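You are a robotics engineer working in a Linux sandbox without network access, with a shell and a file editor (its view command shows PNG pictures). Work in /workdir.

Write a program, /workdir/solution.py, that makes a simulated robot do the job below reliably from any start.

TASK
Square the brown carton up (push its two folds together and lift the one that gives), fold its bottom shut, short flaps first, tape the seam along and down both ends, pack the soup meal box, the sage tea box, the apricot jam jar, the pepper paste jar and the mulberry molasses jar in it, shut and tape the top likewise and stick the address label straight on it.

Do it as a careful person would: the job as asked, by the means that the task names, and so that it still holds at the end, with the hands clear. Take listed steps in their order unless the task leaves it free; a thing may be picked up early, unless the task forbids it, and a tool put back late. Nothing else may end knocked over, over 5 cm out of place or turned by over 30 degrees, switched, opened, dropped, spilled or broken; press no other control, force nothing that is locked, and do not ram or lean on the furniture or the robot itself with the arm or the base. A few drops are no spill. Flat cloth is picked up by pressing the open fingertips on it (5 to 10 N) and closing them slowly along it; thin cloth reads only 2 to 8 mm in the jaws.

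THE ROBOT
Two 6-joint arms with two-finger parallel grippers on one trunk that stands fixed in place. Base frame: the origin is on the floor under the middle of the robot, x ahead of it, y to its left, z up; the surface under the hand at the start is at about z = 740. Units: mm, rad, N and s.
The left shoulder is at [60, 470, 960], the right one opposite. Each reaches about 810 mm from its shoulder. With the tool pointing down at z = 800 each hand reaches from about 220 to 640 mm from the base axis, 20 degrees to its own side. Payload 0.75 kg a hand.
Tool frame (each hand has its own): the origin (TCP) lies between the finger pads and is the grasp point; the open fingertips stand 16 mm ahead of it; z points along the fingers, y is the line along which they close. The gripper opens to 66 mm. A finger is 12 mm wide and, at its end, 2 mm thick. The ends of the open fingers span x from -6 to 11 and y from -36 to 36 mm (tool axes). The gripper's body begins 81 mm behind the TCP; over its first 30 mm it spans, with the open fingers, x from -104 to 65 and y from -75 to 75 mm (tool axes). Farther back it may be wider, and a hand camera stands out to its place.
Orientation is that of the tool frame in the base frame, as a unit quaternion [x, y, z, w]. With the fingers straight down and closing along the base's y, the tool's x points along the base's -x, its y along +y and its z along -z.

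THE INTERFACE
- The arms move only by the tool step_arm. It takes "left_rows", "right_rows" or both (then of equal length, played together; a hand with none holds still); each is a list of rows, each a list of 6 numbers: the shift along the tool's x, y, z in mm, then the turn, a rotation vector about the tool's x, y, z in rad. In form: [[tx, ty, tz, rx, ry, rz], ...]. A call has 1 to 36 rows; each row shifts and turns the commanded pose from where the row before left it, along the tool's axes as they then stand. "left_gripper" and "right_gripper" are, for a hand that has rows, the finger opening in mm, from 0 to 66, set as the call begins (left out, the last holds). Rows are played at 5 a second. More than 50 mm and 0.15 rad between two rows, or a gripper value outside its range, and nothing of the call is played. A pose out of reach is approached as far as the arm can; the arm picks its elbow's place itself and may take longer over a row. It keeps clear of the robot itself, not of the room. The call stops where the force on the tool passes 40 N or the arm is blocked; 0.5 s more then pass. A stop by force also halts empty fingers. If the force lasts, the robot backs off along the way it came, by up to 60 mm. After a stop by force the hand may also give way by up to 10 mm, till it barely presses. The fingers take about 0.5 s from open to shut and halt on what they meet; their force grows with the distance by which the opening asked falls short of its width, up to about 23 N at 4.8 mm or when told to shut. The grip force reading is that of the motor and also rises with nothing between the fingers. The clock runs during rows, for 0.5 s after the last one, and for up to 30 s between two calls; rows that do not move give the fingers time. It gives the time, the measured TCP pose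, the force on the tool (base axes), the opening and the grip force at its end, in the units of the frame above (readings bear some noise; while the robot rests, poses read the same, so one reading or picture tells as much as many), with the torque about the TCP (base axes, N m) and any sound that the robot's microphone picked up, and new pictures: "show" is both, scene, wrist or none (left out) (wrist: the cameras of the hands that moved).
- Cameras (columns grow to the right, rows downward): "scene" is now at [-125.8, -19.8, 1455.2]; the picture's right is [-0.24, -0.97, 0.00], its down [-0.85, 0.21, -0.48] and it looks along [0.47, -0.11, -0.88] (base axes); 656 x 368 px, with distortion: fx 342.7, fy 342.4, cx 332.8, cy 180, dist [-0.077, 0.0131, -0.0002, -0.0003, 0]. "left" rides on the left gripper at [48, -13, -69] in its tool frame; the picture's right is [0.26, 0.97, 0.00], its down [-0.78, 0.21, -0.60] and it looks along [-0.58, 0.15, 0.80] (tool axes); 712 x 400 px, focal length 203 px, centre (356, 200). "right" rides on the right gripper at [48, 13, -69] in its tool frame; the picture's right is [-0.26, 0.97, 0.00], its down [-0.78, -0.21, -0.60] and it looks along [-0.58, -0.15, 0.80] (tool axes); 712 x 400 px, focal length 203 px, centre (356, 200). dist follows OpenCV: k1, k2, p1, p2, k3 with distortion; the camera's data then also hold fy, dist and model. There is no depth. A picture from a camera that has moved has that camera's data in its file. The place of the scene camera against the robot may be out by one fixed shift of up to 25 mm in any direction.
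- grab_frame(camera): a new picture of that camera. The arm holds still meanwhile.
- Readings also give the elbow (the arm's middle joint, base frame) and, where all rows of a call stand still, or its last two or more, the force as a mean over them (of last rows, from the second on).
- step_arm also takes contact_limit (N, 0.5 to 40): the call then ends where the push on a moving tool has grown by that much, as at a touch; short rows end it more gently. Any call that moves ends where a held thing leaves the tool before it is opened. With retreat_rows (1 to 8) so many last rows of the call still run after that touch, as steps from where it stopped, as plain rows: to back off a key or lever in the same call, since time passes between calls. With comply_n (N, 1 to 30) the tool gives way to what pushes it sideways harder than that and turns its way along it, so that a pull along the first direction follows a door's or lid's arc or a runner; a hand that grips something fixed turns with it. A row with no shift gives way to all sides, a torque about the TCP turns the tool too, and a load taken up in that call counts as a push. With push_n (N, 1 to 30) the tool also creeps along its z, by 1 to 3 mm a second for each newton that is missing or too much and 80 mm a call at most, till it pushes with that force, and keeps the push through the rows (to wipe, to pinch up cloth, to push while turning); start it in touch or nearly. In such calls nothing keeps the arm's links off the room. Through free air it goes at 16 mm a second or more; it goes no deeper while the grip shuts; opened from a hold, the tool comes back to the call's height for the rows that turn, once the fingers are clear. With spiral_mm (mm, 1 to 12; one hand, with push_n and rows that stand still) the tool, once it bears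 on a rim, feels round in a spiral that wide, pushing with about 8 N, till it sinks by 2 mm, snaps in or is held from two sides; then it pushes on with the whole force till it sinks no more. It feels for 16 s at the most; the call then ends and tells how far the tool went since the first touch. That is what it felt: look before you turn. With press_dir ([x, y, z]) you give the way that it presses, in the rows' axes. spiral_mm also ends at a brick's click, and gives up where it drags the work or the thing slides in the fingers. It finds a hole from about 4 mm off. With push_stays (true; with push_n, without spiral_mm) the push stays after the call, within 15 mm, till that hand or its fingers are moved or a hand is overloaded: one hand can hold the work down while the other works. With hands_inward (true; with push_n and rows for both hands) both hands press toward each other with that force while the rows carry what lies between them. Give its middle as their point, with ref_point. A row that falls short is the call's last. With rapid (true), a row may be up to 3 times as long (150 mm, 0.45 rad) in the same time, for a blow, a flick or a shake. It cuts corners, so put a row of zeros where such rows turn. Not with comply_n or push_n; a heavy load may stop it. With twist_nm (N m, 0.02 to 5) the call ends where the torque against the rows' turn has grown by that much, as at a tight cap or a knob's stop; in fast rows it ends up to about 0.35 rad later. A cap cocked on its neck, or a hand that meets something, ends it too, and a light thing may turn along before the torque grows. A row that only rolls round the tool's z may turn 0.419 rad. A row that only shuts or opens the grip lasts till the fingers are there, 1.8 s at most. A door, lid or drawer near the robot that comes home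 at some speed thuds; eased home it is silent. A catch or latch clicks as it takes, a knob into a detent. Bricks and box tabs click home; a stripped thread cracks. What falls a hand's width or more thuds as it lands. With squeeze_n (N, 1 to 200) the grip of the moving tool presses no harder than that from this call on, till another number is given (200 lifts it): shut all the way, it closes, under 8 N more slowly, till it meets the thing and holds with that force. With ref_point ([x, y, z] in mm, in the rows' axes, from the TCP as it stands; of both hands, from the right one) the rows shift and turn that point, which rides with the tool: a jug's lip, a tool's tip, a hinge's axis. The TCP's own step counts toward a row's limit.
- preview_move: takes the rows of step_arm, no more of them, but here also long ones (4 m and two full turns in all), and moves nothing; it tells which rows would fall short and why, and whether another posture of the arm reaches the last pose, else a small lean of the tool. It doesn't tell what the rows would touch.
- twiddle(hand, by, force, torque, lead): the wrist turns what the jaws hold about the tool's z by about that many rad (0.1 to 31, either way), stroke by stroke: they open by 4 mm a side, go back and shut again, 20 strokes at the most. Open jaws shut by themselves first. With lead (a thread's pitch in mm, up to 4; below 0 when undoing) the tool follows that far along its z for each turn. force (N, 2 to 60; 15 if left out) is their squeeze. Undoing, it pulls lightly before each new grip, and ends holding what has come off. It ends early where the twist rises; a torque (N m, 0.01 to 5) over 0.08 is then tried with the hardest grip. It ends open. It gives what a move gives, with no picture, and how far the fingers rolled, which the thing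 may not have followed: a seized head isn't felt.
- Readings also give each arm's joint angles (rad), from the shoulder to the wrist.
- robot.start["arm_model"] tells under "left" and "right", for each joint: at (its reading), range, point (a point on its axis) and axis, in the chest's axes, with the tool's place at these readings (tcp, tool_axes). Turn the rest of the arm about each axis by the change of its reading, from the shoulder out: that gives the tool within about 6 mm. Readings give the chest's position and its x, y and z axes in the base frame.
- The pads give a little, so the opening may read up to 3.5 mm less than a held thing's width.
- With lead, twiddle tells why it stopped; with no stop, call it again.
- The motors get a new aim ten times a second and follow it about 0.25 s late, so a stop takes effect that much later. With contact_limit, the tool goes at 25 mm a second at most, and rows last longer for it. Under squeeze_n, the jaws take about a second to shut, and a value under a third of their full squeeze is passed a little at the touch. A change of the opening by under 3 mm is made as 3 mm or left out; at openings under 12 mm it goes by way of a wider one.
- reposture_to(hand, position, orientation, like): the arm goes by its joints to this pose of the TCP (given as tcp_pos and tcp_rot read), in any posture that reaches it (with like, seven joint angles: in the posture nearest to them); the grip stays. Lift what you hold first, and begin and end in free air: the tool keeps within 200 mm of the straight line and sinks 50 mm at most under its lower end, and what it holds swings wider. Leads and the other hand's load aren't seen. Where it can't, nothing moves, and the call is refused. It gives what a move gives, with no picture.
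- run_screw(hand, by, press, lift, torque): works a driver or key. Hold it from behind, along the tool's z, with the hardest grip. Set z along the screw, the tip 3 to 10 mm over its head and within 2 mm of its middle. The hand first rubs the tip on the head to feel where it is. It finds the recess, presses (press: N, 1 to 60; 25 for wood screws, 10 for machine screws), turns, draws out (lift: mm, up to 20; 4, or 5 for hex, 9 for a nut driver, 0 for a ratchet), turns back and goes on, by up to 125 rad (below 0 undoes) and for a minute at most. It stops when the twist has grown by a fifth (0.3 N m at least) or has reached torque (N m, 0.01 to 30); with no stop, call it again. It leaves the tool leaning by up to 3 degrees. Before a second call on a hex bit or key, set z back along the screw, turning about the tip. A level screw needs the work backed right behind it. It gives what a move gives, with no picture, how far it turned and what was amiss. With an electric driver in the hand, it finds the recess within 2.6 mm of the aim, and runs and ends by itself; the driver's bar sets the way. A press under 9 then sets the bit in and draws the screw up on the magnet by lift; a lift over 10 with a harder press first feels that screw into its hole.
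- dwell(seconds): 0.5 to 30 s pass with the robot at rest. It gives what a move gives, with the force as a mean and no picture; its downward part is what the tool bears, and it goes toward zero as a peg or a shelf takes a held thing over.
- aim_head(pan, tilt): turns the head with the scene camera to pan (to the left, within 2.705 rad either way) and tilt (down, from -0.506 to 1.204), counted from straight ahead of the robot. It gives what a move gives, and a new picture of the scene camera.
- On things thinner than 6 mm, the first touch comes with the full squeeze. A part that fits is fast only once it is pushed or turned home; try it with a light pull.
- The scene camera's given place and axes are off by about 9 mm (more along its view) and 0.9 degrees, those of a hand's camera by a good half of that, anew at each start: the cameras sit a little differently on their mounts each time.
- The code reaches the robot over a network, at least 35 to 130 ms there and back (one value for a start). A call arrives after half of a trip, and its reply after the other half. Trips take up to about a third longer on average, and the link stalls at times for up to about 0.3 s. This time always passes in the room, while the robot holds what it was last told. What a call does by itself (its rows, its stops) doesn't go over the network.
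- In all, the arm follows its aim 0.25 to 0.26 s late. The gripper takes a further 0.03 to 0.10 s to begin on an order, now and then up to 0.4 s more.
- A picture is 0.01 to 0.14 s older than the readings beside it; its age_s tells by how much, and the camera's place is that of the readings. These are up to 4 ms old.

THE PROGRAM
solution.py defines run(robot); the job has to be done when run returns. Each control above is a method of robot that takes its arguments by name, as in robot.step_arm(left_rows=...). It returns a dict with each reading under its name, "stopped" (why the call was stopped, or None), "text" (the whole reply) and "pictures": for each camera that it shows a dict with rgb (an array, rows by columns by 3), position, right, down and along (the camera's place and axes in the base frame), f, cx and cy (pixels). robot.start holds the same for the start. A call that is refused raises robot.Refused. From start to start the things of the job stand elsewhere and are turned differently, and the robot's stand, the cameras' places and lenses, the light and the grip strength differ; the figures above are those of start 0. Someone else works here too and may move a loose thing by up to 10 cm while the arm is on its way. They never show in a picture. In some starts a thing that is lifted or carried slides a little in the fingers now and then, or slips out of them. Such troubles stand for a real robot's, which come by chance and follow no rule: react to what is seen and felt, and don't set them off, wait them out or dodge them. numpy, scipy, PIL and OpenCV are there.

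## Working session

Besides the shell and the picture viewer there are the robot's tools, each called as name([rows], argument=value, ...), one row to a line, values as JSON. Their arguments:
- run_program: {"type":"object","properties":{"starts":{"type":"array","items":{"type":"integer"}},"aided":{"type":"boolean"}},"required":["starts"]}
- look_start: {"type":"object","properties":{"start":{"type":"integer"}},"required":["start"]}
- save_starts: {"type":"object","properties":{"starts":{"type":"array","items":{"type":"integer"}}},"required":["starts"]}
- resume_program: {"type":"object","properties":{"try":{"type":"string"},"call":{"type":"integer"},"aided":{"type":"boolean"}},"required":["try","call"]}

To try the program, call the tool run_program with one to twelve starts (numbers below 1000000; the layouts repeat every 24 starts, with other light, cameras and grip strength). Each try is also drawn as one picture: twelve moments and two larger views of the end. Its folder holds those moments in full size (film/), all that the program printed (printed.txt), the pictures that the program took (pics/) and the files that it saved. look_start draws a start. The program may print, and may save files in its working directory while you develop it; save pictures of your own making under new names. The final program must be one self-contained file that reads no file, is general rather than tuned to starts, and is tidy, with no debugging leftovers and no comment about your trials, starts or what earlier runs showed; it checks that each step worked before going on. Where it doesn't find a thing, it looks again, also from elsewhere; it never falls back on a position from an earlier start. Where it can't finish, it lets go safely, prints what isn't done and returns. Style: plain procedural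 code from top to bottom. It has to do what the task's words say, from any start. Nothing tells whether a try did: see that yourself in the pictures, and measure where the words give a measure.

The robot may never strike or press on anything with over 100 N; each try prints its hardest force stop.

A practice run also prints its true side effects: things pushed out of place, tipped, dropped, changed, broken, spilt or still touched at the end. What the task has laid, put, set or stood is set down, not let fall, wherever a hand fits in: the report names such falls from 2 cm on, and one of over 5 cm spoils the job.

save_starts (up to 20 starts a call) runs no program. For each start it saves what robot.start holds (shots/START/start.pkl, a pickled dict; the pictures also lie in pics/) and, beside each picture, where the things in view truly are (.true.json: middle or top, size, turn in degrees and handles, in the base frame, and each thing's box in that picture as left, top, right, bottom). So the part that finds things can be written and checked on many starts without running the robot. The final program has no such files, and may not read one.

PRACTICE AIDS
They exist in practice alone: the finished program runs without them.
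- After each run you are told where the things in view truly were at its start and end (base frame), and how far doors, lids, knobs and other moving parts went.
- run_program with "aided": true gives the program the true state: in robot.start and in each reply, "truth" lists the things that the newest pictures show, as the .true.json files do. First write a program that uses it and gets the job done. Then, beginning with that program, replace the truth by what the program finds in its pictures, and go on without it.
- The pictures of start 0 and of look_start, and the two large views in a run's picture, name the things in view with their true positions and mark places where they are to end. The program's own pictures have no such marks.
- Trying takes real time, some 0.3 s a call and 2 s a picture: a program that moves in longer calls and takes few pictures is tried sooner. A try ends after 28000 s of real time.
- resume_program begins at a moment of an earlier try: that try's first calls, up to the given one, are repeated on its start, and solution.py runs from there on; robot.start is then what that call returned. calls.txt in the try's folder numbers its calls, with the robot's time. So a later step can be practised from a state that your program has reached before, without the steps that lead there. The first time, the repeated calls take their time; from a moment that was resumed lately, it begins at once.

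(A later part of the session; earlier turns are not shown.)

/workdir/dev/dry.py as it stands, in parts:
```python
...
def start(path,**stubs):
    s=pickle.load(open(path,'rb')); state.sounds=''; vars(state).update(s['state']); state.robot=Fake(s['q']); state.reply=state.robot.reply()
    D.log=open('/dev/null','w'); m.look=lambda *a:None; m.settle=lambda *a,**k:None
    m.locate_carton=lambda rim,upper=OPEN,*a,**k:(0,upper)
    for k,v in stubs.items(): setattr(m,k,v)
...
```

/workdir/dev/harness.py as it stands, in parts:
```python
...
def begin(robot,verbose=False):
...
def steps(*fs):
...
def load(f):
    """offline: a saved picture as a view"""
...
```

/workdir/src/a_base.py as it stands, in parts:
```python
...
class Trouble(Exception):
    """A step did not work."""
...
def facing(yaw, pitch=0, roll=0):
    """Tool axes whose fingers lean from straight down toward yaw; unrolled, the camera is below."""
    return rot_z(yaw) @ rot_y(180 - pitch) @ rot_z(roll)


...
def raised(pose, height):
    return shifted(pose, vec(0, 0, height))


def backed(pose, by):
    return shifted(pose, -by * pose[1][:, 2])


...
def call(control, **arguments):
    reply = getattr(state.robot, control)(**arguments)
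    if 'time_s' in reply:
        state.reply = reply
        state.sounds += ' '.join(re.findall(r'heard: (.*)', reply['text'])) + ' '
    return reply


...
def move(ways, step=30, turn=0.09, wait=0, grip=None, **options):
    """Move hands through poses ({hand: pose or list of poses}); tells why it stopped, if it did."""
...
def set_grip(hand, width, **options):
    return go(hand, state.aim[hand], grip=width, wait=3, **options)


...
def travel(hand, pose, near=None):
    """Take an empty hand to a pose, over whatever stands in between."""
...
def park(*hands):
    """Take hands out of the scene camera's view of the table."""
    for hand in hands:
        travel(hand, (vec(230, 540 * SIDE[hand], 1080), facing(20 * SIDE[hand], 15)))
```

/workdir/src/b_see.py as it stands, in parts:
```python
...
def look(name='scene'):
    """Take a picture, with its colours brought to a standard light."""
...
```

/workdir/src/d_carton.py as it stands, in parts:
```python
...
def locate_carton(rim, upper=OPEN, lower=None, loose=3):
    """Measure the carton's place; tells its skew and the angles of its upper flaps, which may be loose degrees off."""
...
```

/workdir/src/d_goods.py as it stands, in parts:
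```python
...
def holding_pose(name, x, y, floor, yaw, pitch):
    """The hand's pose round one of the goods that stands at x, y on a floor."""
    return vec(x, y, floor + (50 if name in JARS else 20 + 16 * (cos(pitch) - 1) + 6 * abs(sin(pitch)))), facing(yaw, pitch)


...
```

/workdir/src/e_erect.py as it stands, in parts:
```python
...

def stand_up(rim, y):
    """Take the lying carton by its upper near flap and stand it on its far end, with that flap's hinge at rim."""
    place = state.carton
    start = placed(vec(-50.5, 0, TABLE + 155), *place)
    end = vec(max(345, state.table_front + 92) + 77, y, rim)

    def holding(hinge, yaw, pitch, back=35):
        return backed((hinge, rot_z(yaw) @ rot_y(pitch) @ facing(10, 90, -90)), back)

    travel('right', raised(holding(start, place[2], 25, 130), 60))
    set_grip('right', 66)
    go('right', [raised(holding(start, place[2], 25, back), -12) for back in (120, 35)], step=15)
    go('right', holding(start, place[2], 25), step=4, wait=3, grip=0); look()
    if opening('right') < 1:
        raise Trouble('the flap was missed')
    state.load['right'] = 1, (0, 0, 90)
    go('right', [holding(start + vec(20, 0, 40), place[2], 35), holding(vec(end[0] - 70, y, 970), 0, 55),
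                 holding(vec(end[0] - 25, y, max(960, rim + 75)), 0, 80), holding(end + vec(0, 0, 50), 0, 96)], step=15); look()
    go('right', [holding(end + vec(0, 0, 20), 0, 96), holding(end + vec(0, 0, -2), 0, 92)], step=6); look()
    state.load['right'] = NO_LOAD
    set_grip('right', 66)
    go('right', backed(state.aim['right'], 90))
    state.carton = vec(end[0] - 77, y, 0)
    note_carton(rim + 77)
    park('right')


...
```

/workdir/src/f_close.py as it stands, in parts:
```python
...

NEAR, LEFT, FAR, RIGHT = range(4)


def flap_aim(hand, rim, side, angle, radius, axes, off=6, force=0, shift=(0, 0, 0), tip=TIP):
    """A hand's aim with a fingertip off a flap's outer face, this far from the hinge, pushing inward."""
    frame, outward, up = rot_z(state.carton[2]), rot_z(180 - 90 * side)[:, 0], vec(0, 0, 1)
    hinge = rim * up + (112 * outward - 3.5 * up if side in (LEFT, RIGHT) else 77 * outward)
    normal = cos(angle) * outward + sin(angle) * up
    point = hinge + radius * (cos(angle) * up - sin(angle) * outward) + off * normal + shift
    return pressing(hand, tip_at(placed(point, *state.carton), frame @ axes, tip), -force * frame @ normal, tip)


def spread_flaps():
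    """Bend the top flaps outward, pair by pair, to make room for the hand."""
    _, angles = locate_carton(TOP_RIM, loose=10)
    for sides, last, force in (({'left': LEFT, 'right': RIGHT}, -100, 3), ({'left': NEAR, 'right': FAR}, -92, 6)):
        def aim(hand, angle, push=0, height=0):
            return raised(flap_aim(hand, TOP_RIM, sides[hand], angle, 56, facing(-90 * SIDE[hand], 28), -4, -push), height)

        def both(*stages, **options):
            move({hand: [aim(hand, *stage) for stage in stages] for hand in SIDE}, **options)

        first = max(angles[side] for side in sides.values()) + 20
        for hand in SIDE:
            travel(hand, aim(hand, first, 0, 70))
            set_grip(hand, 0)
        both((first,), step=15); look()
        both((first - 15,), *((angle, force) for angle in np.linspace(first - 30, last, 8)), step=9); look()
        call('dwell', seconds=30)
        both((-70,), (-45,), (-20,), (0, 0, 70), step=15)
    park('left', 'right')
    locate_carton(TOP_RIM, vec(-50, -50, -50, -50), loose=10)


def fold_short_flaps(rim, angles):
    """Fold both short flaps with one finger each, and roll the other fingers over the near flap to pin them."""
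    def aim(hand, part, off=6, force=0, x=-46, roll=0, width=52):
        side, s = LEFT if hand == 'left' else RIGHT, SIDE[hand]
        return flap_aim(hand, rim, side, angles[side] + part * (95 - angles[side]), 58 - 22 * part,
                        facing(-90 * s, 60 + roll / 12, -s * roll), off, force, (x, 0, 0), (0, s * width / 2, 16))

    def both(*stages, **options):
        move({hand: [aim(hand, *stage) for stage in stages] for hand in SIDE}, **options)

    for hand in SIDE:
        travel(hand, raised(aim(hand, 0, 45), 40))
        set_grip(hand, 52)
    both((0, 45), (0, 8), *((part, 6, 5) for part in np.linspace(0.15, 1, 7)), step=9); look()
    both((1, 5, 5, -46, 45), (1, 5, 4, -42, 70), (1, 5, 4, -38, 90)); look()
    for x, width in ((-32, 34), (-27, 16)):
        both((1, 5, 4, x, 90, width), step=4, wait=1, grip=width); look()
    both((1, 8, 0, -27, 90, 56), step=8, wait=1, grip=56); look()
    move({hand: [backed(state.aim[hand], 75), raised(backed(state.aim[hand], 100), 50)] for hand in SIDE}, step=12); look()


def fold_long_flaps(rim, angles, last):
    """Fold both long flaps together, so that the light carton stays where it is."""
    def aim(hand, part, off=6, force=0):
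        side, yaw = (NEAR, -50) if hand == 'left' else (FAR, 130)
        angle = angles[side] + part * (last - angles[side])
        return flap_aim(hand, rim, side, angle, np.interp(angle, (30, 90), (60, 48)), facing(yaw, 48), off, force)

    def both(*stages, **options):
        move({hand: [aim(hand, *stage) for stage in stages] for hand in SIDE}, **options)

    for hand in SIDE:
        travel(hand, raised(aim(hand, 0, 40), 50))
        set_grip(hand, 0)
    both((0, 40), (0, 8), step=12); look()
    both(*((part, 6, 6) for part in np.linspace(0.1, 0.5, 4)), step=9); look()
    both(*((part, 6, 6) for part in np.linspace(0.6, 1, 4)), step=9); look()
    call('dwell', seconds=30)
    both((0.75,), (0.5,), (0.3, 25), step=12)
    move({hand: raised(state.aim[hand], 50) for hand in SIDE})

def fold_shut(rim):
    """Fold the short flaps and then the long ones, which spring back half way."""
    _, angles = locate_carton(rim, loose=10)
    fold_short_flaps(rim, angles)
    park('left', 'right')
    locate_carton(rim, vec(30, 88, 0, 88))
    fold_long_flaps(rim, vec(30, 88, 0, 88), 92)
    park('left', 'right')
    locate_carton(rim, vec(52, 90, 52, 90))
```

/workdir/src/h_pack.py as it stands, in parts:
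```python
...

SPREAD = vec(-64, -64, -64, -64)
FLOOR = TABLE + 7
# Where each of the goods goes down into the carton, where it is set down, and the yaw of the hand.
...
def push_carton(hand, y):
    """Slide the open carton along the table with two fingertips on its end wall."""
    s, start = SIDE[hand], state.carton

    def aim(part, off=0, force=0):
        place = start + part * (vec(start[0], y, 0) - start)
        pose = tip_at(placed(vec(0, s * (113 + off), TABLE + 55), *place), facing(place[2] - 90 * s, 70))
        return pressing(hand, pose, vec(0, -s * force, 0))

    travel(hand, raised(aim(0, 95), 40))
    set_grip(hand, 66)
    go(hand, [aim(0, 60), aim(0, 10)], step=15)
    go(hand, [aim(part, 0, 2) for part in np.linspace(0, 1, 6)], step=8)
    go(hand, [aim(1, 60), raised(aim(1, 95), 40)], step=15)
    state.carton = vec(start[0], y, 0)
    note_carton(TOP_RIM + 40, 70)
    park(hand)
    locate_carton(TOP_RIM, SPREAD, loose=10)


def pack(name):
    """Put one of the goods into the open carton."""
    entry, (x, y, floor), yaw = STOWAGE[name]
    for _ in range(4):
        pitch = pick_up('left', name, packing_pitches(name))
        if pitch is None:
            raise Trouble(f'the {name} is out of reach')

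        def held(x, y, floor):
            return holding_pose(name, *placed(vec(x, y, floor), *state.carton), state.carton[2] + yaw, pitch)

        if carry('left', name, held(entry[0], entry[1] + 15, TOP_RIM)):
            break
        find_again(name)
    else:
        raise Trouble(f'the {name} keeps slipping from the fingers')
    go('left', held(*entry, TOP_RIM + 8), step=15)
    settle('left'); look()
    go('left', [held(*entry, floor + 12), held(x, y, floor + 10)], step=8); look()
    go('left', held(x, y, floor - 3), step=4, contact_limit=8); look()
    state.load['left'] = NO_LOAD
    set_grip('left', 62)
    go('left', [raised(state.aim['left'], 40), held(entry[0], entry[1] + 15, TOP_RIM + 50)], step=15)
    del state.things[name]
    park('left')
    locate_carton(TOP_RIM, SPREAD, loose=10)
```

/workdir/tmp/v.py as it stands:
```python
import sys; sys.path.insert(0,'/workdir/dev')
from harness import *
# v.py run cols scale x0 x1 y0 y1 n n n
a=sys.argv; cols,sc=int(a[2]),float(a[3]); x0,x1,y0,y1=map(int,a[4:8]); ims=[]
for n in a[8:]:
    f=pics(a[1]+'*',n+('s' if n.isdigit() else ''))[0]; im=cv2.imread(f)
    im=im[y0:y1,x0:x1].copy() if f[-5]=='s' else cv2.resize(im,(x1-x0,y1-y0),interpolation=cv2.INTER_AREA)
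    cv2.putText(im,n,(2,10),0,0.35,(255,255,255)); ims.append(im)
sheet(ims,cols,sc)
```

View /workdir/tmp/m.png

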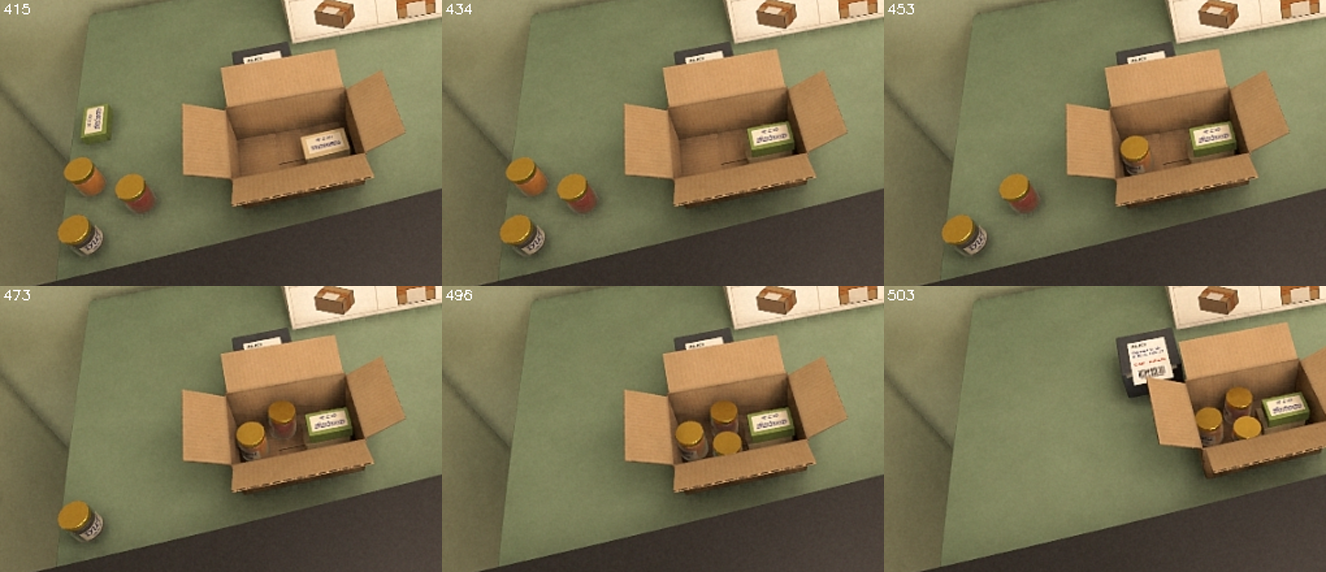

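```bash
cd /workdir; python3 - <<'EOF'
p='/workdir/src/f_close.py'; s=open(p).read()
s=s.replace("({'left': LEFT, 'right': RIGHT}, -100, 3), ({'left': NEAR, 'right': FAR}, -92, 6))","({'left': LEFT, 'right': RIGHT}, -102, 3), ({'left': NEAR, 'right': FAR}, -90, 6))")
s=s.replace("        call('dwell', seconds=30)\n        both((-70,)","        both((-70,)")
s=s.replace("    locate_carton(TOP_RIM, vec(-50, -50, -50, -50), loose=10)","    locate_carton(TOP_RIM, SPREAD, loose=10)")
s=s.replace("NEAR, LEFT, FAR, RIGHT = range(4)\n","NEAR, LEFT, FAR, RIGHT = range(4)\nSPREAD = vec(-55, -55, -55, -55)\n")
s=s.replace("    point = hinge + radius * (cos(angle) * up - sin(angle) * outward) + off * normal + shift\n","    point = hinge + radius * (cos(angle) * up - sin(angle) * outward) + off * normal + shift\n")
s=s.replace("angles[side] + part * (95 - angles[side]), 58 - 22 * part,","angles[side] + part * (95 - angles[side]), 58 - 22 * part + 0.7 * max(0, off - 8),")
s=s.replace("both((0, 45), (0, 8), *((part, 6, 5) for part in np.linspace(0.15, 1, 7)), step=9)","both((0, 45), (0, 8), *((part, 6, 5) for part in np.linspace(0.1, 1, 10)), step=9)")
s=s.replace("return flap_aim(hand, rim, side, angle, np.interp(angle, (30, 90), (60, 48)), facing(yaw, 48), off, force)","radius = np.interp(angle, (30, 90), (60, 48)) + 0.6 * max(0, off - 8)\n        return flap_aim(hand, rim, side, angle, radius, facing(yaw, 48), off, force)")
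s=s.replace("""    call('dwell', seconds=30)
    both((0.75,), (0.5,), (0.3, 25), step=12)""","""    if last > 90:
        call('dwell', seconds=30)
    both((0.75,), (0.5,), (0.3, 25), step=12)""")
s=s.replace("""    _, angles = locate_carton(rim, loose=10)
    fold_short_flaps(rim, angles)
""","""    if rim == TOP_RIM:
        _, angles = locate_carton(rim, SPREAD, loose=10)
        fold_long_flaps(rim, angles, 42)
        park('left', 'right')
    _, angles = locate_carton(rim, SPREAD * (0, 1, 0, 1) * (rim == TOP_RIM), loose=10)
    fold_short_flaps(rim, angles)
""")
open(p,'w').write(s)
p='/workdir/src/h_pack.py'; s=open(p).read()
s=s.replace("SPREAD = vec(-64, -64, -64, -64)\n","")
s=s.replace("go('left', [held(*entry, floor + 12), held(x, y, floor + 10)], step=8)","go('left', [held(*entry, floor + 18), held(x, y, floor + 16)], step=8)")
open(p,'w').write(s)
p='/workdir/src/d_goods.py'; s=open(p).read()
s=s.replace("else 20 + 16 * (cos(pitch) - 1)","else 25 + 16 * (cos(pitch) - 1)")
open(p,'w').write(s)
EOF
cat > tmp/d1.py <<'EOF'
import sys; sys.path.insert(0,'/workdir/dev')
from dry import *
for c in ((353,-183,0),(375,-190,3),(338,-175,-3)):
    start('/workdir/runs/103_start0/st/0503.pkl'); state.carton=vec(*c)
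    run((fold_shut,TOP_RIM))
EOF
python3 tmp/d1.py
cat > solution.py <<'EOF'
import sys; sys.path.insert(0,'/workdir/dev')
from harness import *
def run(robot):
    begin(robot); steps((fold_shut,TOP_RIM))
EOF
```

```text
34 calls fold_shut left reach 569 room 0.31 clear 18 stand@[ 218 -115  849] | fold_shut right reach 592 room 0.17 clear 6 leafl@[ 668 -297  975]
FAILED fold_shut Trouble("a place is out of the right arm's reach") [('fold_shut', 87), ('fold_long_flaps', 72), ('aim', 66), ('flap_aim', 15), ('pressing', 199)]
2 calls fold_shut left reach 562 room 0.41 clear 80 stand@[ 232 -177  915]
34 calls fold_shut left reach 553 room 0.37 clear 14 stand@[ 206 -100  849] | fold_shut right reach 570 room 0.19 clear 9 stand@[ 209 -352  842]
```

```bash
cd /workdir; python3 - <<'EOF'
p='/workdir/src/e_erect.py'; s=open(p).read()
s=s.replace("def stand_up(rim, y):","def stand_up(rim, x, y):").replace("end = vec(max(345, state.table_front + 92) + 77, y, rim)","end = vec(x + 77, y, rim)").replace("state.carton = vec(end[0] - 77, y, 0)","state.carton = vec(x, y, 0)")
open(p,'w').write(s)
EOF
cat > solution.py <<'EOF'
import sys; sys.path.insert(0,'/workdir/dev')
from harness import *
def run(robot):
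    begin(robot); steps((fold_shut,TOP_RIM),take_gun)
EOF
```

```text
(no output)
```

resume_program(try="103_start0", call=503, aided=true)

```text
start 0: the program ran to its end; ended at 1028 s after 40 calls; force stops 2, the hardest at 40 N; side effects: none; picture: runs/104_start0/film.png
truly, at the start (base frame, mm): brown carton middle [395.0, -225.0, 742.0], turned -90.0 degrees; soup meal box middle [424.0, 32.0, 754.0], turned -46.0 degrees; brown carton inside top [350.0, -225.0, 818.0], turned -90.0 degrees; sage tea box middle [385.0, 181.0, 753.0], turned 118.0 degrees; apricot jam jar middle [268.0, 204.0, 770.0], turned 156.0 degrees; pepper paste jar middle [531.0, 94.0, 770.0], turned 77.0 degrees; mulberry molasses jar middle [290.0, 120.0, 770.0], turned -90.0 degrees; address label middle [520.0, -15.0, 815.0], turned -90.0 degrees; brown carton left bottom flap middle [310.0, -190.0, 748.0], turned to 0.0 degrees (shut 90.0, open 0.0); brown carton left wall middle [395.0, -190.0, 748.0], turned to 2.0 degrees (shut 90.0, open 0.0); brown carton front bottom flap middle [306.0, -225.0, 742.0], turned to 0.0 degrees (shut 90.0, open 0.0); brown carton left top flap middle [480.0, -190.0, 748.0], turned to 0.0 degrees (shut 90.0, open 0.0); brown carton front top flap middle [484.0, -225.0, 742.0], turned to 0.0 degrees (shut 90.0, open 0.0); label feeder middle [546.0, -15.0, 777.0], turned -90.0 degrees; brown carton back bottom flap middle [306.0, -375.0, 751.0], turned to 0.0 degrees (shut 90.0, open 0.0); brown carton back wall middle [395.0, -375.0, 751.0], turned to 178.0 degrees (shut 90.0, open 0.0)
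truly, at the end (base frame, mm): brown carton middle [507.0, -199.0, 792.0], turned -100.0 degrees; soup meal box middle [429.0, -242.0, 761.0], turned -7.0 degrees; sage tea box middle [425.0, -249.0, 788.0], turned -10.0 degrees; apricot jam jar middle [453.0, -104.0, 778.0], turned -147.0 degrees; pepper paste jar middle [477.0, -175.0, 776.0], turned 158.0 degrees; address label middle [520.0, -15.0, 815.0], turned -90.0 degrees; brown carton back top flap middle [361.0, -174.0, 881.0], turned to 9.1 degrees (shut 90.0, open 0.0); brown carton left top flap middle [452.0, -64.0, 876.0], turned to -17.3 degrees (shut 90.0, open 0.0); brown carton front top flap middle [503.0, -198.0, 881.0], turned to 6.3 degrees (shut 90.0, open 0.0); brown carton back wall middle [355.0, -173.0, 792.0], turned to 90.4 degrees (shut 90.0, open 0.0); brown carton right top flap middle [410.0, -306.0, 876.0], turned to -14.9 degrees (shut 90.0, open 0.0); brown carton left wall middle [450.0, -76.0, 792.0], turned to 89.6 degrees (shut 90.0, open 0.0); brown carton right wall middle [411.0, -296.0, 792.0], turned to 89.6 degrees (shut 90.0, open 0.0); label feeder middle [546.0, -15.0, 777.0], turned -90.0 degrees; red tape gun middle [414.0, -604.0, 769.0], turned 10.0 degrees
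truly, parts that move: brown carton left bottom flap turns from 90 (shut) to 0 (open) degrees: 0 at the start, 0 to 89.7 on the way, 89.7 at the end; brown carton left wall turns from 90 (shut) to 0 (open) degrees: 2 at the start, 2 to 89.6 on the way, 89.6 at the end; brown carton front bottom flap turns from 90 (shut) to 0 (open) degrees: 0 at the start, 0 to 90 on the way, 90 at the end; brown carton left top flap turns from 90 (shut) to 0 (open) degrees: 0 at the start, -63.1 to 1.4 on the way, -17.3 at the end; brown carton front top flap turns from 90 (shut) to 0 (open) degrees: 0 at the start, -65.7 to 44.1 on the way, 6.3 at the end; brown carton back bottom flap turns from 90 (shut) to 0 (open) degrees: 0 at the start, 0 to 90 on the way, 90 at the end; brown carton back wall turns from 90 (shut) to 0 (open) degrees: 178 at the start, 90.4 to 178 on the way, 90.4 at the end; brown carton right top flap turns from 90 (shut) to 0 (open) degrees: -62.5 at the start, -62.5 to 2.4 on the way, -14.9 at the end
#525 fold_short_flaps.both l[306 -52 860] F[ 2 -1 -2] w52 r[ 290 -305  873] F[ 2 -2 -3] w52 STOP stopped in row 28 (left hand): the force on the tool passed its limit 
#527 fold_short_flaps.both l[302 -62 851] F[ 2 -3 -1] w52 r[ 317 -304  870] F[ 4 -1 -5] w62 STOP stopped in row 8 (left hand): the force on the tool passed its limit a
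FAILED fold_shut Trouble("a place is out of the right arm's reach") [('fold_shut', 93), ('fold_long_flaps', 72), ('travel', 371)]
failed 541
```

```bash
cd /workdir; W=200 ./lg 104 | sed 's/ [a-z][B]-*[0-9]*//g' | head -24; ls runs/104_start0/im | grep png | tr '\n' ' '
```

```text
#504 look C[423, -181, 792] y-90 t90 bT-61 rT-62
 carton [352. -182. -0.] skew 1 [-63. -62. -68. -64.] cerr ?
#509 both l[202 -174 874] F[-2 2 -4] w0 r[498 -193 872] F[14 5 0] w0 lag [-9 -1 3] [3 -1 4] => C[423, -181, 792] y-90 t90 bT-48 fT-56 lT-59 rT-62
#511 both l[267 -167 914] F[-5 10 1] w0 r[450 -188 907] F[12 3 -2] w0 lag [-15 -3 -1] [3 -3 -2] => C[422, -181, 792] y-91 t90 bT8 fT-11 lT-59 rT-62
#513 both l[310 -168 889] F[-7 13 4] w0 r[398 -191 896] F[10 3 0] w0 lag [-13 -7 2] [3 0 5] => C[422, -181, 792] y-91 t90 bT59 fT44 lT-59 rT-62
#515 both l[207 -173 899] F[0 -11 -3] w0 r[497 -193 895] F[-11 -2 0] w0 lag [-3 0 0] [0 -1 0]
#516 fold_long_flaps l[207 -172 947] F[0 0 -4] w0 r[496 -193 948] F[-1 0 -5] w0 lag [-2 0 -2] [-1 -1 3]
#516 REFUSED ['fold_shut', 'park', 'travel', 'swing'] it found no way there; nothing moved
#517 swing l[465 299 1083] F[5 -4 2] w0
#518 swing l[229 540 1081] F[3 0 2] w0
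 carton [347. -181. -1.] skew 0 [0. -60. 3. -56.] cerr ?
#525 both l[306 -52 860] F[2 -1 -2] w52 r[290 -305 873] F[2 -2 -3] w52 STOP 28 (left hand): the force on the tool passed its limit lag [0 0 0] [0 0 0] => C[423, -185, 792] y-93 t90 bT9 fT6 r
#527 both l[302 -62 851] F[2 -3 -1] w52 r[317 -304 870] F[4 -1 -5] w62 STOP 8 (left hand): the force on the tool passed its limit a lag [0 0 0] [0 0 0] => C[444, -170, 792] y-82 t90 bT2 lT-1
#529 both l[313 -97 866] F[-4 5 2] w34 r[307 -263 863] F[-6 -2 4] w35 lag [-2 -4 16] [-5 3 4] => C[503, -200, 792] y-102 t90 bT9 fT6 lT-17 rT-10
#531 both l[321 -93 857] F[-3 5 2] w16 r[312 -266 855] F[-5 1 4] w16 lag [1 -4 15] [-5 3 5] => C[506, -199, 792] y-100 t90 bT9 fT6 lT-17 rT-13
#533 both l[322 -104 888] F[0 1 -4] w56 r[315 -258 880] F[-1 -1 -4] w56 lag [1 -3 14] [-4 2 5] => C[507, -199, 792] y-100 t90 bT9 fT6 lT-17 rT-14
#535 fold_short_flaps l[323 -8 978] F[4 -6 -2] w56 r[314 -351 967] F[0 1 -4] w56 lag [1 1 15] [-3 1 4] => C[507, -199, 792] y-100 t90 bT9 fT6 lT-17 rT-14
 carton [433. -169. -9.] skew 12 [29. 88. 1. 88.] cerr ?
FAILED fold_shut Trouble("a place is out of the right arm's reach") [('fold_shut', 93), ('fold_long_flaps', 72), ('travel', 371)]
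== failed: call 541 => C[507, -199, 792] y-100 t90 bT9 fT6 lT-17 rT-14
504s.png 510s.png 512s.png 514s.png 520s.png 526s.png 528s.png 530s.png 532s.png 534s.png 536s.png 539s.png 542s.png 
```

```bash
cd /workdir; python3 tmp/v.py 104 2 2 170 500 70 290 520 526
```

```text
(no output)
```

View /workdir/tmp/m.png

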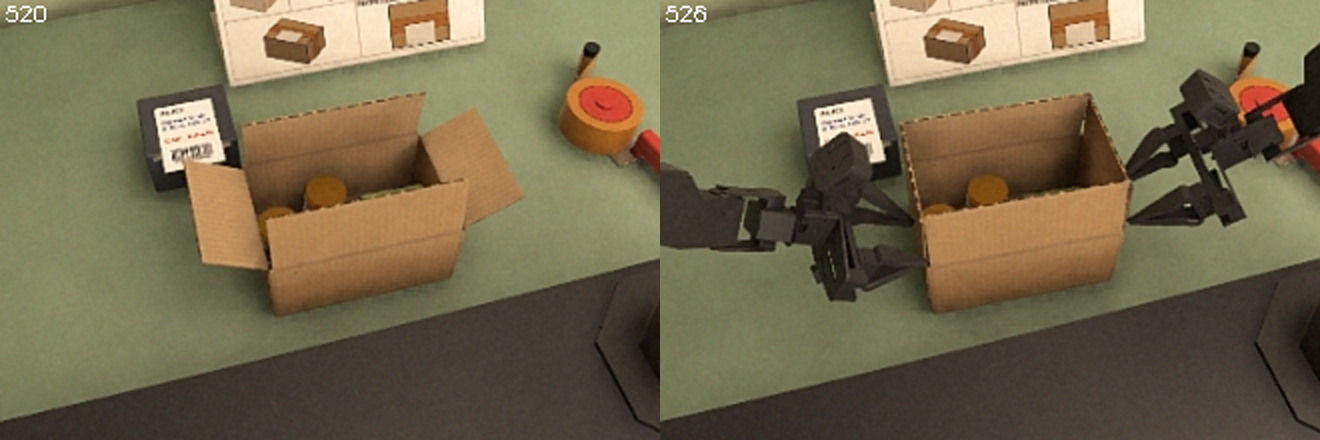

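```bash
cd /workdir; python3 - <<'EOF'
p='/workdir/src/f_close.py'; s=open(p).read()
a=s.index('def fold_short_flaps'); 
s=s[:a]+'''def fold_short_flaps(rim, angles):
    """Fold both short flaps with one finger each, and roll the other fingers over the near flap to pin them."""
    def aim(hand, part, off=6, force=0, x=-48, roll=0, width=66):
        side, s = LEFT if hand == 'left' else RIGHT, SIDE[hand]
        radius = 58 - 22 * part + 0.7 * max(0, off - 8)
        return flap_aim(hand, rim, side, angles[side] + part * (95 - angles[side]), radius,
                        facing(-90 * s, 60 + roll / 12, -s * roll), off, force, (x, 0, 0), (0, s * width / 2, 16))

    def both(*stages, **options):
        if move({hand: [aim(hand, *stage) for stage in stages] for hand in SIDE}, **options):
            raise Trouble('the short flaps do not go down')

    for hand in SIDE:
        travel(hand, raised(aim(hand, 0, 45), 40))
        set_grip(hand, 66)
    both((0, 45), (0, 8), *((part, 6, 5) for part in np.linspace(0.1, 1, 10)), step=9); look()
    both((1, 5, 5, -46, 10, 52), (1, 5, 5, -46, 45, 52), (1, 5, 4, -42, 70, 52), (1, 5, 4, -38, 90, 52), grip=52); look()
    for x, width in ((-32, 34), (-27, 16)):
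        both((1, 5, 4, x, 90, width), step=4, wait=1, grip=width); look()
    both((1, 8, 0, -27, 90, 56), step=8, wait=1, grip=56); look()
    move({hand: [backed(state.aim[hand], 75), raised(backed(state.aim[hand], 100), 50)] for hand in SIDE}, step=12)
    park('left', 'right')


def fold_long_flaps(rim, angles, last, force):
    """Fold both long flaps together, so that the light carton stays where it is."""
    def aim(hand, part, off=6, push=0):
        side, yaw = (NEAR, -50) if hand == 'left' else (FAR, 130)
        angle = angles[side] + part * (last - angles[side])
        radius = np.interp(angle, (30, 90), (60, 48)) + 0.6 * max(0, off - 8)
        return flap_aim(hand, rim, side, angle, radius, facing(yaw, 48), off, push)

    def both(*stages, **options):
        if move({hand: [aim(hand, *stage) for stage in stages] for hand in SIDE}, **options):
            raise Trouble('the long flaps do not go down')

    for hand in SIDE:
        travel(hand, raised(aim(hand, 0, 35), 50))
        set_grip(hand, 0)
    both((0, 35), (0, 8), step=12)
    both(*((part, 6, force) for part in np.linspace(0.1, 1, 9)), step=9); look()
    if last > 90:
        call('dwell', seconds=30)
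    both((0.75,), (0.5,), (0.3, 25), step=12)
    move({hand: raised(state.aim[hand], 50) for hand in SIDE})
    park('left', 'right')


def fold_shut(rim):
    """Fold the short flaps and then the long ones, which spring back half way."""
    angles = OPEN
    if rim == TOP_RIM:
        _, angles = locate_carton(rim, SPREAD, loose=10)
        fold_long_flaps(rim, angles, 26, 3.5)
        angles = angles * (0, 1, 0, 1) - (14, 0, 14, 0)
    _, angles = locate_carton(rim, angles, loose=6)
    fold_short_flaps(rim, angles)
    _, angles = locate_carton(rim, vec(30, 88, angles[FAR], 88))
    fold_long_flaps(rim, angles, 92, 6)
    locate_carton(rim, vec(52, 90, 52, 90))
'''
open(p,'w').write(s)
EOF
python3 tmp/d1.py
```

```text
32 calls fold_shut left reach 569 room 0.31 clear 16 stand@[216 -40 847] | fold_shut right reach 588 room 0.21 clear 11 leafl@[ 663 -298  978]
FAILED fold_shut Trouble("a place is out of the right arm's reach") [('fold_shut', 92), ('fold_long_flaps', 76), ('aim', 69), ('flap_aim', 15), ('pressing', 199)]
2 calls fold_shut left reach 562 room 0.41 clear 82 stand@[ 237 -177  917]
32 calls fold_shut left reach 553 room 0.37 clear 12 stand@[209 -25 847] | fold_shut right reach 566 room 0.17 clear 5 stand@[ 205 -490  837]
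```

```bash
cd /workdir; python3 - <<'EOF'
p='/workdir/src/f_close.py'; s=open(p).read()
s=s.replace("""        side, yaw = (NEAR, -50) if hand == 'left' else (FAR, 130)
""","""        side = NEAR if hand == 'left' else FAR
""").replace("""        return flap_aim(hand, rim, side, angle, radius, facing(yaw, 48), off, push)""","""        yaw = 90 * side + np.interp(angle, (-50, 0), (-61, -50))
        return flap_aim(hand, rim, side, angle, radius, facing(yaw, 48), off, push)""")
open(p,'w').write(s)
EOF
python3 tmp/d1.py
```

```text
32 calls fold_shut left reach 569 room 0.31 clear 16 stand@[216 -40 847] | fold_shut right reach 562 room 0.24 clear 14 stand@[ 214 -325  849]
32 calls fold_shut left reach 587 room 0.22 clear 23 stand@[223 -34 852] | fold_shut right reach 589 room 0.21 clear 8 leafl@[ 667 -316  978]
32 calls fold_shut left reach 553 room 0.37 clear 12 stand@[209 -25 847] | fold_shut right reach 541 room 0.17 clear 5 stand@[ 205 -490  837]
```

resume_program(try="103_start0", call=503, aided=true)

```text
start 0: the program ran to its end; ended at 1004 s after 19 calls; force stops 1, the hardest at 40 N; side effects: pc carton left top is still touched; pc carton right top is still touched; picture: runs/105_start0/film.png
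truly, at the start (base frame, mm): brown carton middle [395.0, -225.0, 742.0], turned -90.0 degrees; soup meal box middle [424.0, 32.0, 754.0], turned -46.0 degrees; brown carton inside top [350.0, -225.0, 818.0], turned -90.0 degrees; sage tea box middle [385.0, 181.0, 753.0], turned 118.0 degrees; apricot jam jar middle [268.0, 204.0, 770.0], turned 156.0 degrees; pepper paste jar middle [531.0, 94.0, 770.0], turned 77.0 degrees; mulberry molasses jar middle [290.0, 120.0, 770.0], turned -90.0 degrees; address label middle [520.0, -15.0, 815.0], turned -90.0 degrees; brown carton left bottom flap middle [310.0, -190.0, 748.0], turned to 0.0 degrees (shut 90.0, open 0.0); brown carton left wall middle [395.0, -190.0, 748.0], turned to 2.0 degrees (shut 90.0, open 0.0); brown carton front bottom flap middle [306.0, -225.0, 742.0], turned to 0.0 degrees (shut 90.0, open 0.0); brown carton left top flap middle [480.0, -190.0, 748.0], turned to 0.0 degrees (shut 90.0, open 0.0); brown carton front top flap middle [484.0, -225.0, 742.0], turned to 0.0 degrees (shut 90.0, open 0.0); label feeder middle [546.0, -15.0, 777.0], turned -90.0 degrees; brown carton back bottom flap middle [306.0, -375.0, 751.0], turned to 0.0 degrees (shut 90.0, open 0.0); brown carton back wall middle [395.0, -375.0, 751.0], turned to 178.0 degrees (shut 90.0, open 0.0)
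truly, at the end (base frame, mm): brown carton middle [420.0, -188.0, 792.0], turned -95.0 degrees; sage tea box middle [342.0, -244.0, 788.0], turned -5.0 degrees; apricot jam jar middle [359.0, -98.0, 778.0], turned -140.0 degrees; pepper paste jar middle [388.0, -166.0, 776.0], turned 162.0 degrees; address label middle [520.0, -15.0, 815.0], turned -90.0 degrees; brown carton left top flap middle [354.0, -61.0, 876.0], turned to -13.6 degrees (shut 90.0, open 0.0); brown carton right top flap middle [333.0, -292.0, 877.0], turned to 1.3 degrees (shut 90.0, open 0.0); brown carton left wall middle [353.0, -70.0, 792.0], turned to 89.6 degrees (shut 90.0, open 0.0); brown carton right wall middle [333.0, -293.0, 792.0], turned to 89.6 degrees (shut 90.0, open 0.0); brown carton left bottom flap middle [350.0, -108.0, 745.0], turned to 89.7 degrees (shut 90.0, open 0.0); brown carton back top flap middle [271.0, -175.0, 881.0], turned to 6.2 degrees (shut 90.0, open 0.0); brown carton back wall middle [267.0, -175.0, 792.0], turned to 90.4 degrees (shut 90.0, open 0.0); brown carton right bottom flap middle [336.0, -255.0, 745.0], turned to 89.7 degrees (shut 90.0, open 0.0); brown carton front top flap middle [420.0, -188.0, 881.0], turned to -0.4 degrees (shut 90.0, open 0.0); brown carton front bottom flap middle [382.0, -184.0, 742.0], turned to 90.0 degrees (shut 90.0, open 0.0); label feeder middle [546.0, -15.0, 777.0], turned -90.0 degrees
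truly, parts that move: brown carton left bottom flap turns from 90 (shut) to 0 (open) degrees: 0 at the start, 0 to 89.7 on the way, 89.7 at the end; brown carton left wall turns from 90 (shut) to 0 (open) degrees: 2 at the start, 2 to 89.6 on the way, 89.6 at the end; brown carton front bottom flap turns from 90 (shut) to 0 (open) degrees: 0 at the start, 0 to 90 on the way, 90 at the end; brown carton left top flap turns from 90 (shut) to 0 (open) degrees: 0 at the start, -59.6 to 0 on the way, -13.6 at the end; brown carton front top flap turns from 90 (shut) to 0 (open) degrees: 0 at the start, -65.5 to 21 on the way, -0.4 at the end; brown carton back bottom flap turns from 90 (shut) to 0 (open) degrees: 0 at the start, 0 to 0 on the way, 0 at the end; brown carton back wall turns from 90 (shut) to 0 (open) degrees: 178 at the start, 90.4 to 178 on the way, 90.4 at the end; brown carton right top flap turns from 90 (shut) to 0 (open) degrees: -62.4 at the start, -62.4 to 1.4 on the way, 1.3 at the end
#521 fold_short_flaps.both l[307 -52 851] F[ 2 -2 -3] w66 r[ 281 -303  868] F[ 0 -1 -4] w66 STOP stopped in row 29 (left hand): the force on the tool passed its limit 
FAILED fold_shut Trouble('the short flaps do not go down') [('fold_shut', 96), ('fold_short_flaps', 54), ('both', 49)]
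failed 521
```

```bash
cd /workdir; W=200 ./lg 105 | sed 's/ [a-z][B]-*[0-9]*//g' | head -24; ls runs/105_start0/im | grep png | tr '\n' ' '; python3 tmp/v.py 105 2 2 170 500 70 290 516 522
```

```text
#504 look C[423, -181, 792] y-90 t90 bT-61 rT-62
 carton [353. -183. -0.] skew 0 [-64. -63. -68. -65.] cerr ?
#509 both l[202 -173 874] F[-3 1 -3] w0 r[498 -193 871] F[13 3 -1] w0 lag [-11 -2 3] [4 0 4]
#510 both l[291 -172 905] F[-6 11 1] w0 r[415 -192 907] F[11 3 0] w0 lag [-14 -5 0] [4 -2 2] => C[422, -182, 792] y-91 t90 bT33 fT21 lT-59 rT-62
#512 both l[209 -173 892] F[3 -10 -2] w0 r[500 -193 890] F[-10 -2 1] w0 lag [2 0 -1] [0 0 0]
#513 fold_long_flaps l[209 -172 943] F[1 0 -4] w0 r[499 -195 939] F[0 0 -4] w0 lag [1 1 0] [-1 -2 0]
 carton [347. -181. -1.] skew 0 [-14. -60. -4. -57.] cerr ?
#521 both l[307 -52 851] F[2 -2 -3] w66 r[281 -303 868] F[0 -1 -4] w66 STOP 29 (left hand): the force on the tool passed its limit lag [0 0 0] [0 0 0]
FAILED fold_shut Trouble('the short flaps do not go down') [('fold_shut', 96), ('fold_short_flaps', 54), ('both', 49)]
== failed: call 521 => C[420, -188, 792] y-95 t90 bT6 lT-13
504s.png 511s.png 516s.png 522s.png 
```

View /workdir/tmp/m.png

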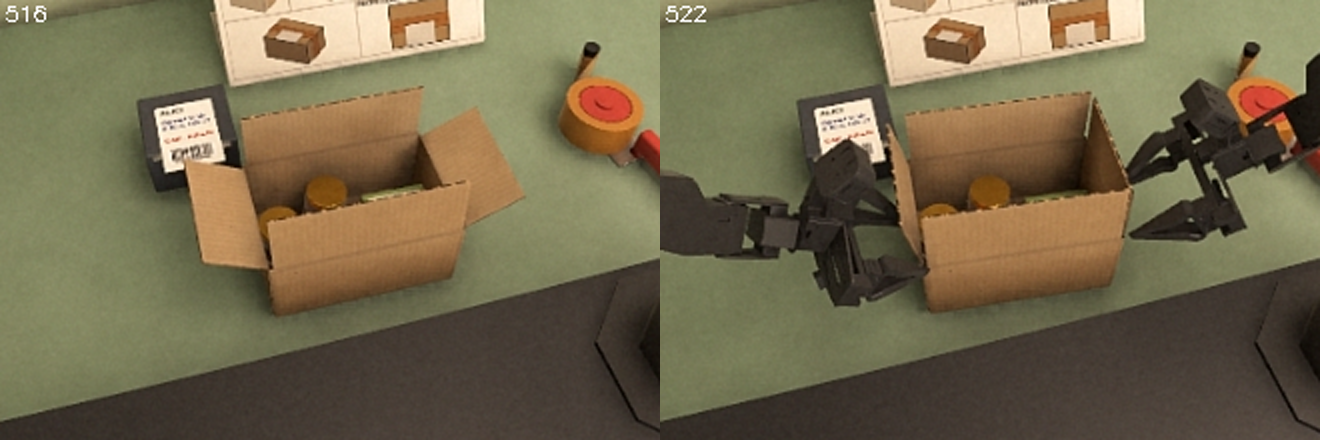

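```bash
cd /workdir; grep "#516" runs/105_start0/log.txt; grep "#520" runs/104_start0/log.txt; python3 - <<'EOF'
import pickle
for f in ('105_start0/im/516s','104_start0/im/520s','102_start0/im/395s','104_start0/im/504s'):
    d=pickle.load(open('/workdir/runs/%s.pkl'%f,'rb')); print(f,[(t['name'][6:],t.get('now')) for t in d['truth']])
EOF
```

```text
#516 views_from_elsewhere.look C[422, -182, 792] y-91 t90 bT6 rT-62 rW89
#520 views_from_elsewhere.look C[422, -181, 792] y-91 t90 bT9 rT-62 rW89
105_start0/im/516s [('carton', None), ('ea box', None), ('t jam jar', None), (' paste jar', None), ('s label', None), ('carton right top flap', -62.4), ('pe gun', None), ('carton right wall', 89.6), ('carton back top flap', 6.2)]
104_start0/im/520s [('carton', None), ('eal box', None), ('ea box', None), ('t jam jar', None), (' paste jar', None), ('ry molasses jar', None), ('s label', None), ('carton right top flap', -62.4), ('pe gun', None), ('carton right wall', 89.6), ('carton back top flap', 9.3)]
102_start0/im/395s [('carton', None), ('eal box', None), ('carton inside', None), ('ea box', None), ('t jam jar', None), (' paste jar', None), ('ry molasses jar', None), ('s label', None), ('pe gun', None), ('carton right top flap', -62.5)]
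104_start0/im/504s [('carton', None), ('eal box', None), ('ea box', None), ('t jam jar', None), (' paste jar', None), ('ry molasses jar', None), ('s label', None), ('carton right top flap', -62.4), ('pe gun', None), ('carton right wall', 89.6), ('carton back top flap', -61.3)]
```

```bash
cd /workdir; sed -i 's/fold_long_flaps(rim, angles, 26, 3.5)/fold_long_flaps(rim, angles, 7, 2)/' src/f_close.py; sed -i 's/        angles = angles \* (0, 1, 0, 1) - (14, 0, 14, 0)/        angles = angles * (0, 1, 0, 1) - (14, 0, 16, 0)/' src/f_close.py
```

```text
(no output)
```

resume_program(try="103_start0", call=503, aided=true)

```text
start 0: the program ran to its end; ended at 1036 s after 38 calls; force stops 1, the hardest at 40 N; side effects: pc carton back top is still touched; pc carton front top is still touched; picture: runs/106_start0/film.png
truly, at the start (base frame, mm): brown carton middle [395.0, -225.0, 742.0], turned -90.0 degrees; soup meal box middle [424.0, 32.0, 754.0], turned -46.0 degrees; brown carton inside top [350.0, -225.0, 818.0], turned -90.0 degrees; sage tea box middle [385.0, 181.0, 753.0], turned 118.0 degrees; apricot jam jar middle [268.0, 204.0, 770.0], turned 156.0 degrees; pepper paste jar middle [531.0, 94.0, 770.0], turned 77.0 degrees; mulberry molasses jar middle [290.0, 120.0, 770.0], turned -90.0 degrees; address label middle [520.0, -15.0, 815.0], turned -90.0 degrees; brown carton left bottom flap middle [310.0, -190.0, 748.0], turned to 0.0 degrees (shut 90.0, open 0.0); brown carton left wall middle [395.0, -190.0, 748.0], turned to 2.0 degrees (shut 90.0, open 0.0); brown carton front bottom flap middle [306.0, -225.0, 742.0], turned to 0.0 degrees (shut 90.0, open 0.0); brown carton left top flap middle [480.0, -190.0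, 748.0], turned to 0.0 degrees (shut 90.0, open 0.0); brown carton front top flap middle [484.0, -225.0, 742.0], turned to 0.0 degrees (shut 90.0, open 0.0); label feeder middle [546.0, -15.0, 777.0], turned -90.0 degrees; brown carton back bottom flap middle [306.0, -375.0, 751.0], turned to 0.0 degrees (shut 90.0, open 0.0); brown carton back wall middle [395.0, -375.0, 751.0], turned to 178.0 degrees (shut 90.0, open 0.0)
truly, at the end (base frame, mm): brown carton middle [417.0, -191.0, 792.0], turned -89.0 degrees; sage tea box middle [346.0, -255.0, 788.0], turned 0.0 degrees; pepper paste jar middle [383.0, -173.0, 776.0], turned 169.0 degrees; address label middle [520.0, -15.0, 815.0], turned -90.0 degrees; brown carton back top flap middle [268.0, -193.0, 881.0], turned to 6.5 degrees (shut 90.0, open 0.0); brown carton front top flap middle [413.0, -191.0, 881.0], turned to 6.6 degrees (shut 90.0, open 0.0); brown carton back wall middle [264.0, -193.0, 792.0], turned to 90.1 degrees (shut 90.0, open 0.0); brown carton right top flap middle [341.0, -269.0, 854.0], turned to 66.4 degrees (shut 90.0, open 0.0); brown carton left top flap middle [339.0, -115.0, 855.0], turned to 66.2 degrees (shut 90.0, open 0.0); brown carton left wall middle [339.0, -81.0, 792.0], turned to 89.9 degrees (shut 90.0, open 0.0); label feeder middle [546.0, -15.0, 777.0], turned -90.0 degrees; leaflet middle [769.0, -300.0, 873.0], turned -90.0 degrees; red tape gun middle [414.0, -604.0, 769.0], turned 10.0 degrees
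truly, parts that move: brown carton left bottom flap turns from 90 (shut) to 0 (open) degrees: 0 at the start, 0 to 89.7 on the way, 89.7 at the end; brown carton left wall turns from 90 (shut) to 0 (open) degrees: 2 at the start, 2 to 89.9 on the way, 89.9 at the end; brown carton front bottom flap turns from 90 (shut) to 0 (open) degrees: 0 at the start, 0 to 90 on the way, 90 at the end; brown carton left top flap turns from 90 (shut) to 0 (open) degrees: 0 at the start, -59.6 to 108 on the way, 66.2 at the end; brown carton front top flap turns from 90 (shut) to 0 (open) degrees: 0 at the start, -65.5 to 6.6 on the way, 6.6 at the end; brown carton back bottom flap turns from 90 (shut) to 0 (open) degrees: 0 at the start, 0 to 0 on the way, 0 at the end; brown carton back wall turns from 90 (shut) to 0 (open) degrees: 178 at the start, 90.1 to 178 on the way, 90.1 at the end; brown carton right top flap turns from 90 (shut) to 0 (open) degrees: -62.4 at the start, -62.4 to 106.2 on the way, 66.4 at the end
#540 fold_long_flaps.both l[ 258 -193  882] F[-2  7  1] w0 r[ 423 -201  909] F[2 0 0] w0 STOP stopped in row 18 (right hand): the force on the tool passed its limit
FAILED fold_shut Trouble('the long flaps do not go down') [('fold_shut', 98), ('fold_long_flaps', 80), ('both', 74)]
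failed 540
```

```bash
cd /workdir; W=210 ./lg 106 | sed 's/ [a-z][B]-*[0-9]*//g' | head -24; ls runs/106_start0/im | grep png | tr '\n' ' '; python3 tmp/v.py 106 3 1.4 170 500 70 290 522 524 526 528 530 535
```

```text
#504 look C[423, -181, 792] y-90 t90 bT-61 rT-62
 carton [353. -183. -0.] skew 0 [-64. -63. -68. -65.] cerr ?
#509 both l[202 -173 873] F[-2 1 -3] w0 r[498 -193 872] F[12 3 -1] w0 lag [-11 -1 2] [4 0 5]
#510 both l[264 -173 910] F[-5 10 0] w0 r[436 -192 910] F[10 3 -2] w0 lag [-16 -3 -2] [3 -2 -1] => C[422, -182, 792] y-91 t90 bT6 lT-59 rT-62
#512 both l[206 -173 887] F[1 -9 -2] w0 r[501 -194 882] F[-9 -2 0] w0 lag [2 -1 0] [-2 -1 -1]
#513 fold_long_flaps l[205 -171 936] F[-1 0 -3] w0 r[501 -195 932] F[0 1 -4] w0 lag [1 1 0] [-2 -2 -1]
 carton [347. -182. -1.] skew 0 [-14. -60. -25. -57.] cerr ?
#521 both l[264 -92 844] F[-1 0 5] w66 r[265 -270 848] F[0 0 8] w66 lag [-2 -6 8] [2 1 3] => C[422, -182, 792] y-91 t90 bT-14 fT-21 lT108 rT106
#523 both l[315 -100 873] F[-4 7 10] w51 r[312 -263 873] F[-1 0 11] w50 lag [5 -2 14] [5 0 6] => C[422, -182, 792] y-91 t90 bT45 fT-21 lT88 rT89
#525 both l[315 -99 865] F[-2 3 10] w33 r[311 -265 865] F[-8 -1 14] w32 lag [0 -5 15] [-2 2 7] => C[422, -182, 792] y-91 t90 bT57 fT-21 lT88 rT89
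#527 both l[316 -97 858] F[-8 10 12] w20 r[312 -266 859] F[-12 -4 19] w19 lag [-4 -7 16] [-6 4 9] => C[422, -182, 792] y-91 t90 bT68 fT-21 lT88 rT88
#529 both l[316 -106 878] F[-2 1 -2] w56 r[315 -258 876] F[-1 -2 0] w56 lag [-5 -4 3] [-5 3 2] => C[423, -182, 792] y-90 t90 bT43 fT-21 lT86 rT88
#531 fold_short_flaps l[323 -11 961] F[4 -5 -3] w56 r[318 -355 963] F[0 2 -4] w56 lag [0 -1 -1] [-1 -2 0]
 carton [348. -183. 0.] skew 0 [28. 88. -27. 88.] cerr ?
#539 both l[268 -180 912] F[-3 -1 4] w0 r[465 -190 903] F[10 3 -2] w0 lag [-15 -6 3] [0 1 1]
#540 both l[258 -193 882] F[-2 7 1] w0 r[423 -201 909] F[2 0 0] w0 STOP 18 (right hand): the force on the tool passed its limit lag [0 0 0] [0 0 0]
FAILED fold_shut Trouble('the long flaps do not go down') [('fold_shut', 98), ('fold_long_flaps', 80), ('both', 74)]
== failed: call 540 => C[417, -191, 792] y-89 t90 bT6 fT6 lT66 rT66
504s.png 511s.png 516s.png 522s.png 524s.png 526s.png 528s.png 530s.png 534s.png 541s.png Traceback (most recent call last):
  File "/workdir/tmp/v.py", line 6, in <module>
    f=pics(a[1]+'*',n+('s' if n.isdigit() else ''))[0]; im=cv2.imread(f)
      ~~~~~~~~~~~~~~~~~~~~~~~~~~~~~~~~~~~~~~~~~~~~~^^^
IndexError: list index out of range
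```

View /workdir/tmp/m.png

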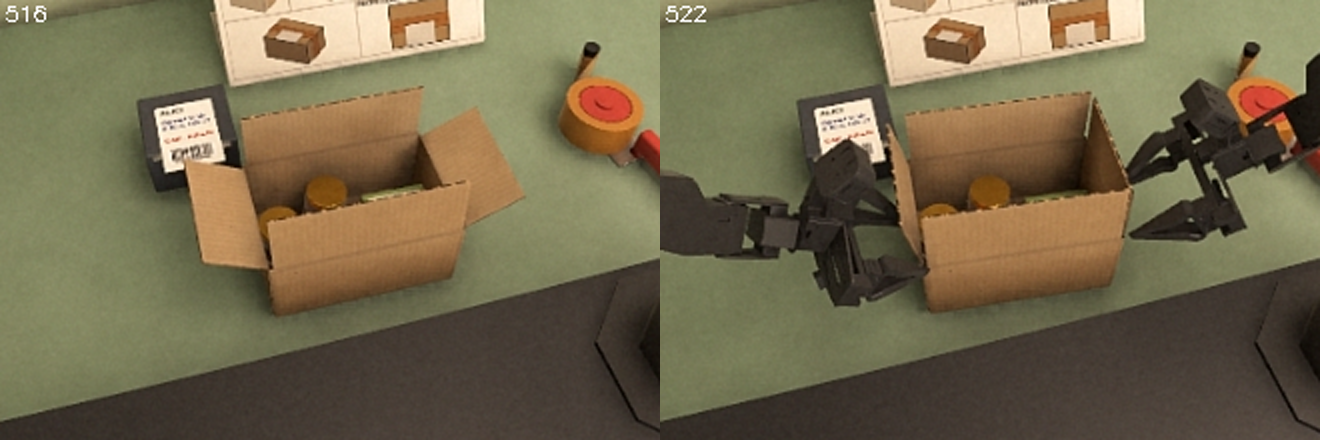

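```bash
cd /workdir; grep "#534" runs/106_start0/log.txt; python3 tmp/v.py 106 3 1.4 170 500 70 290 530 534 541
```

```text
#534 views_from_elsewhere.look C[423, -182, 792] y-90 t90 bT7 rT70 rW89
```

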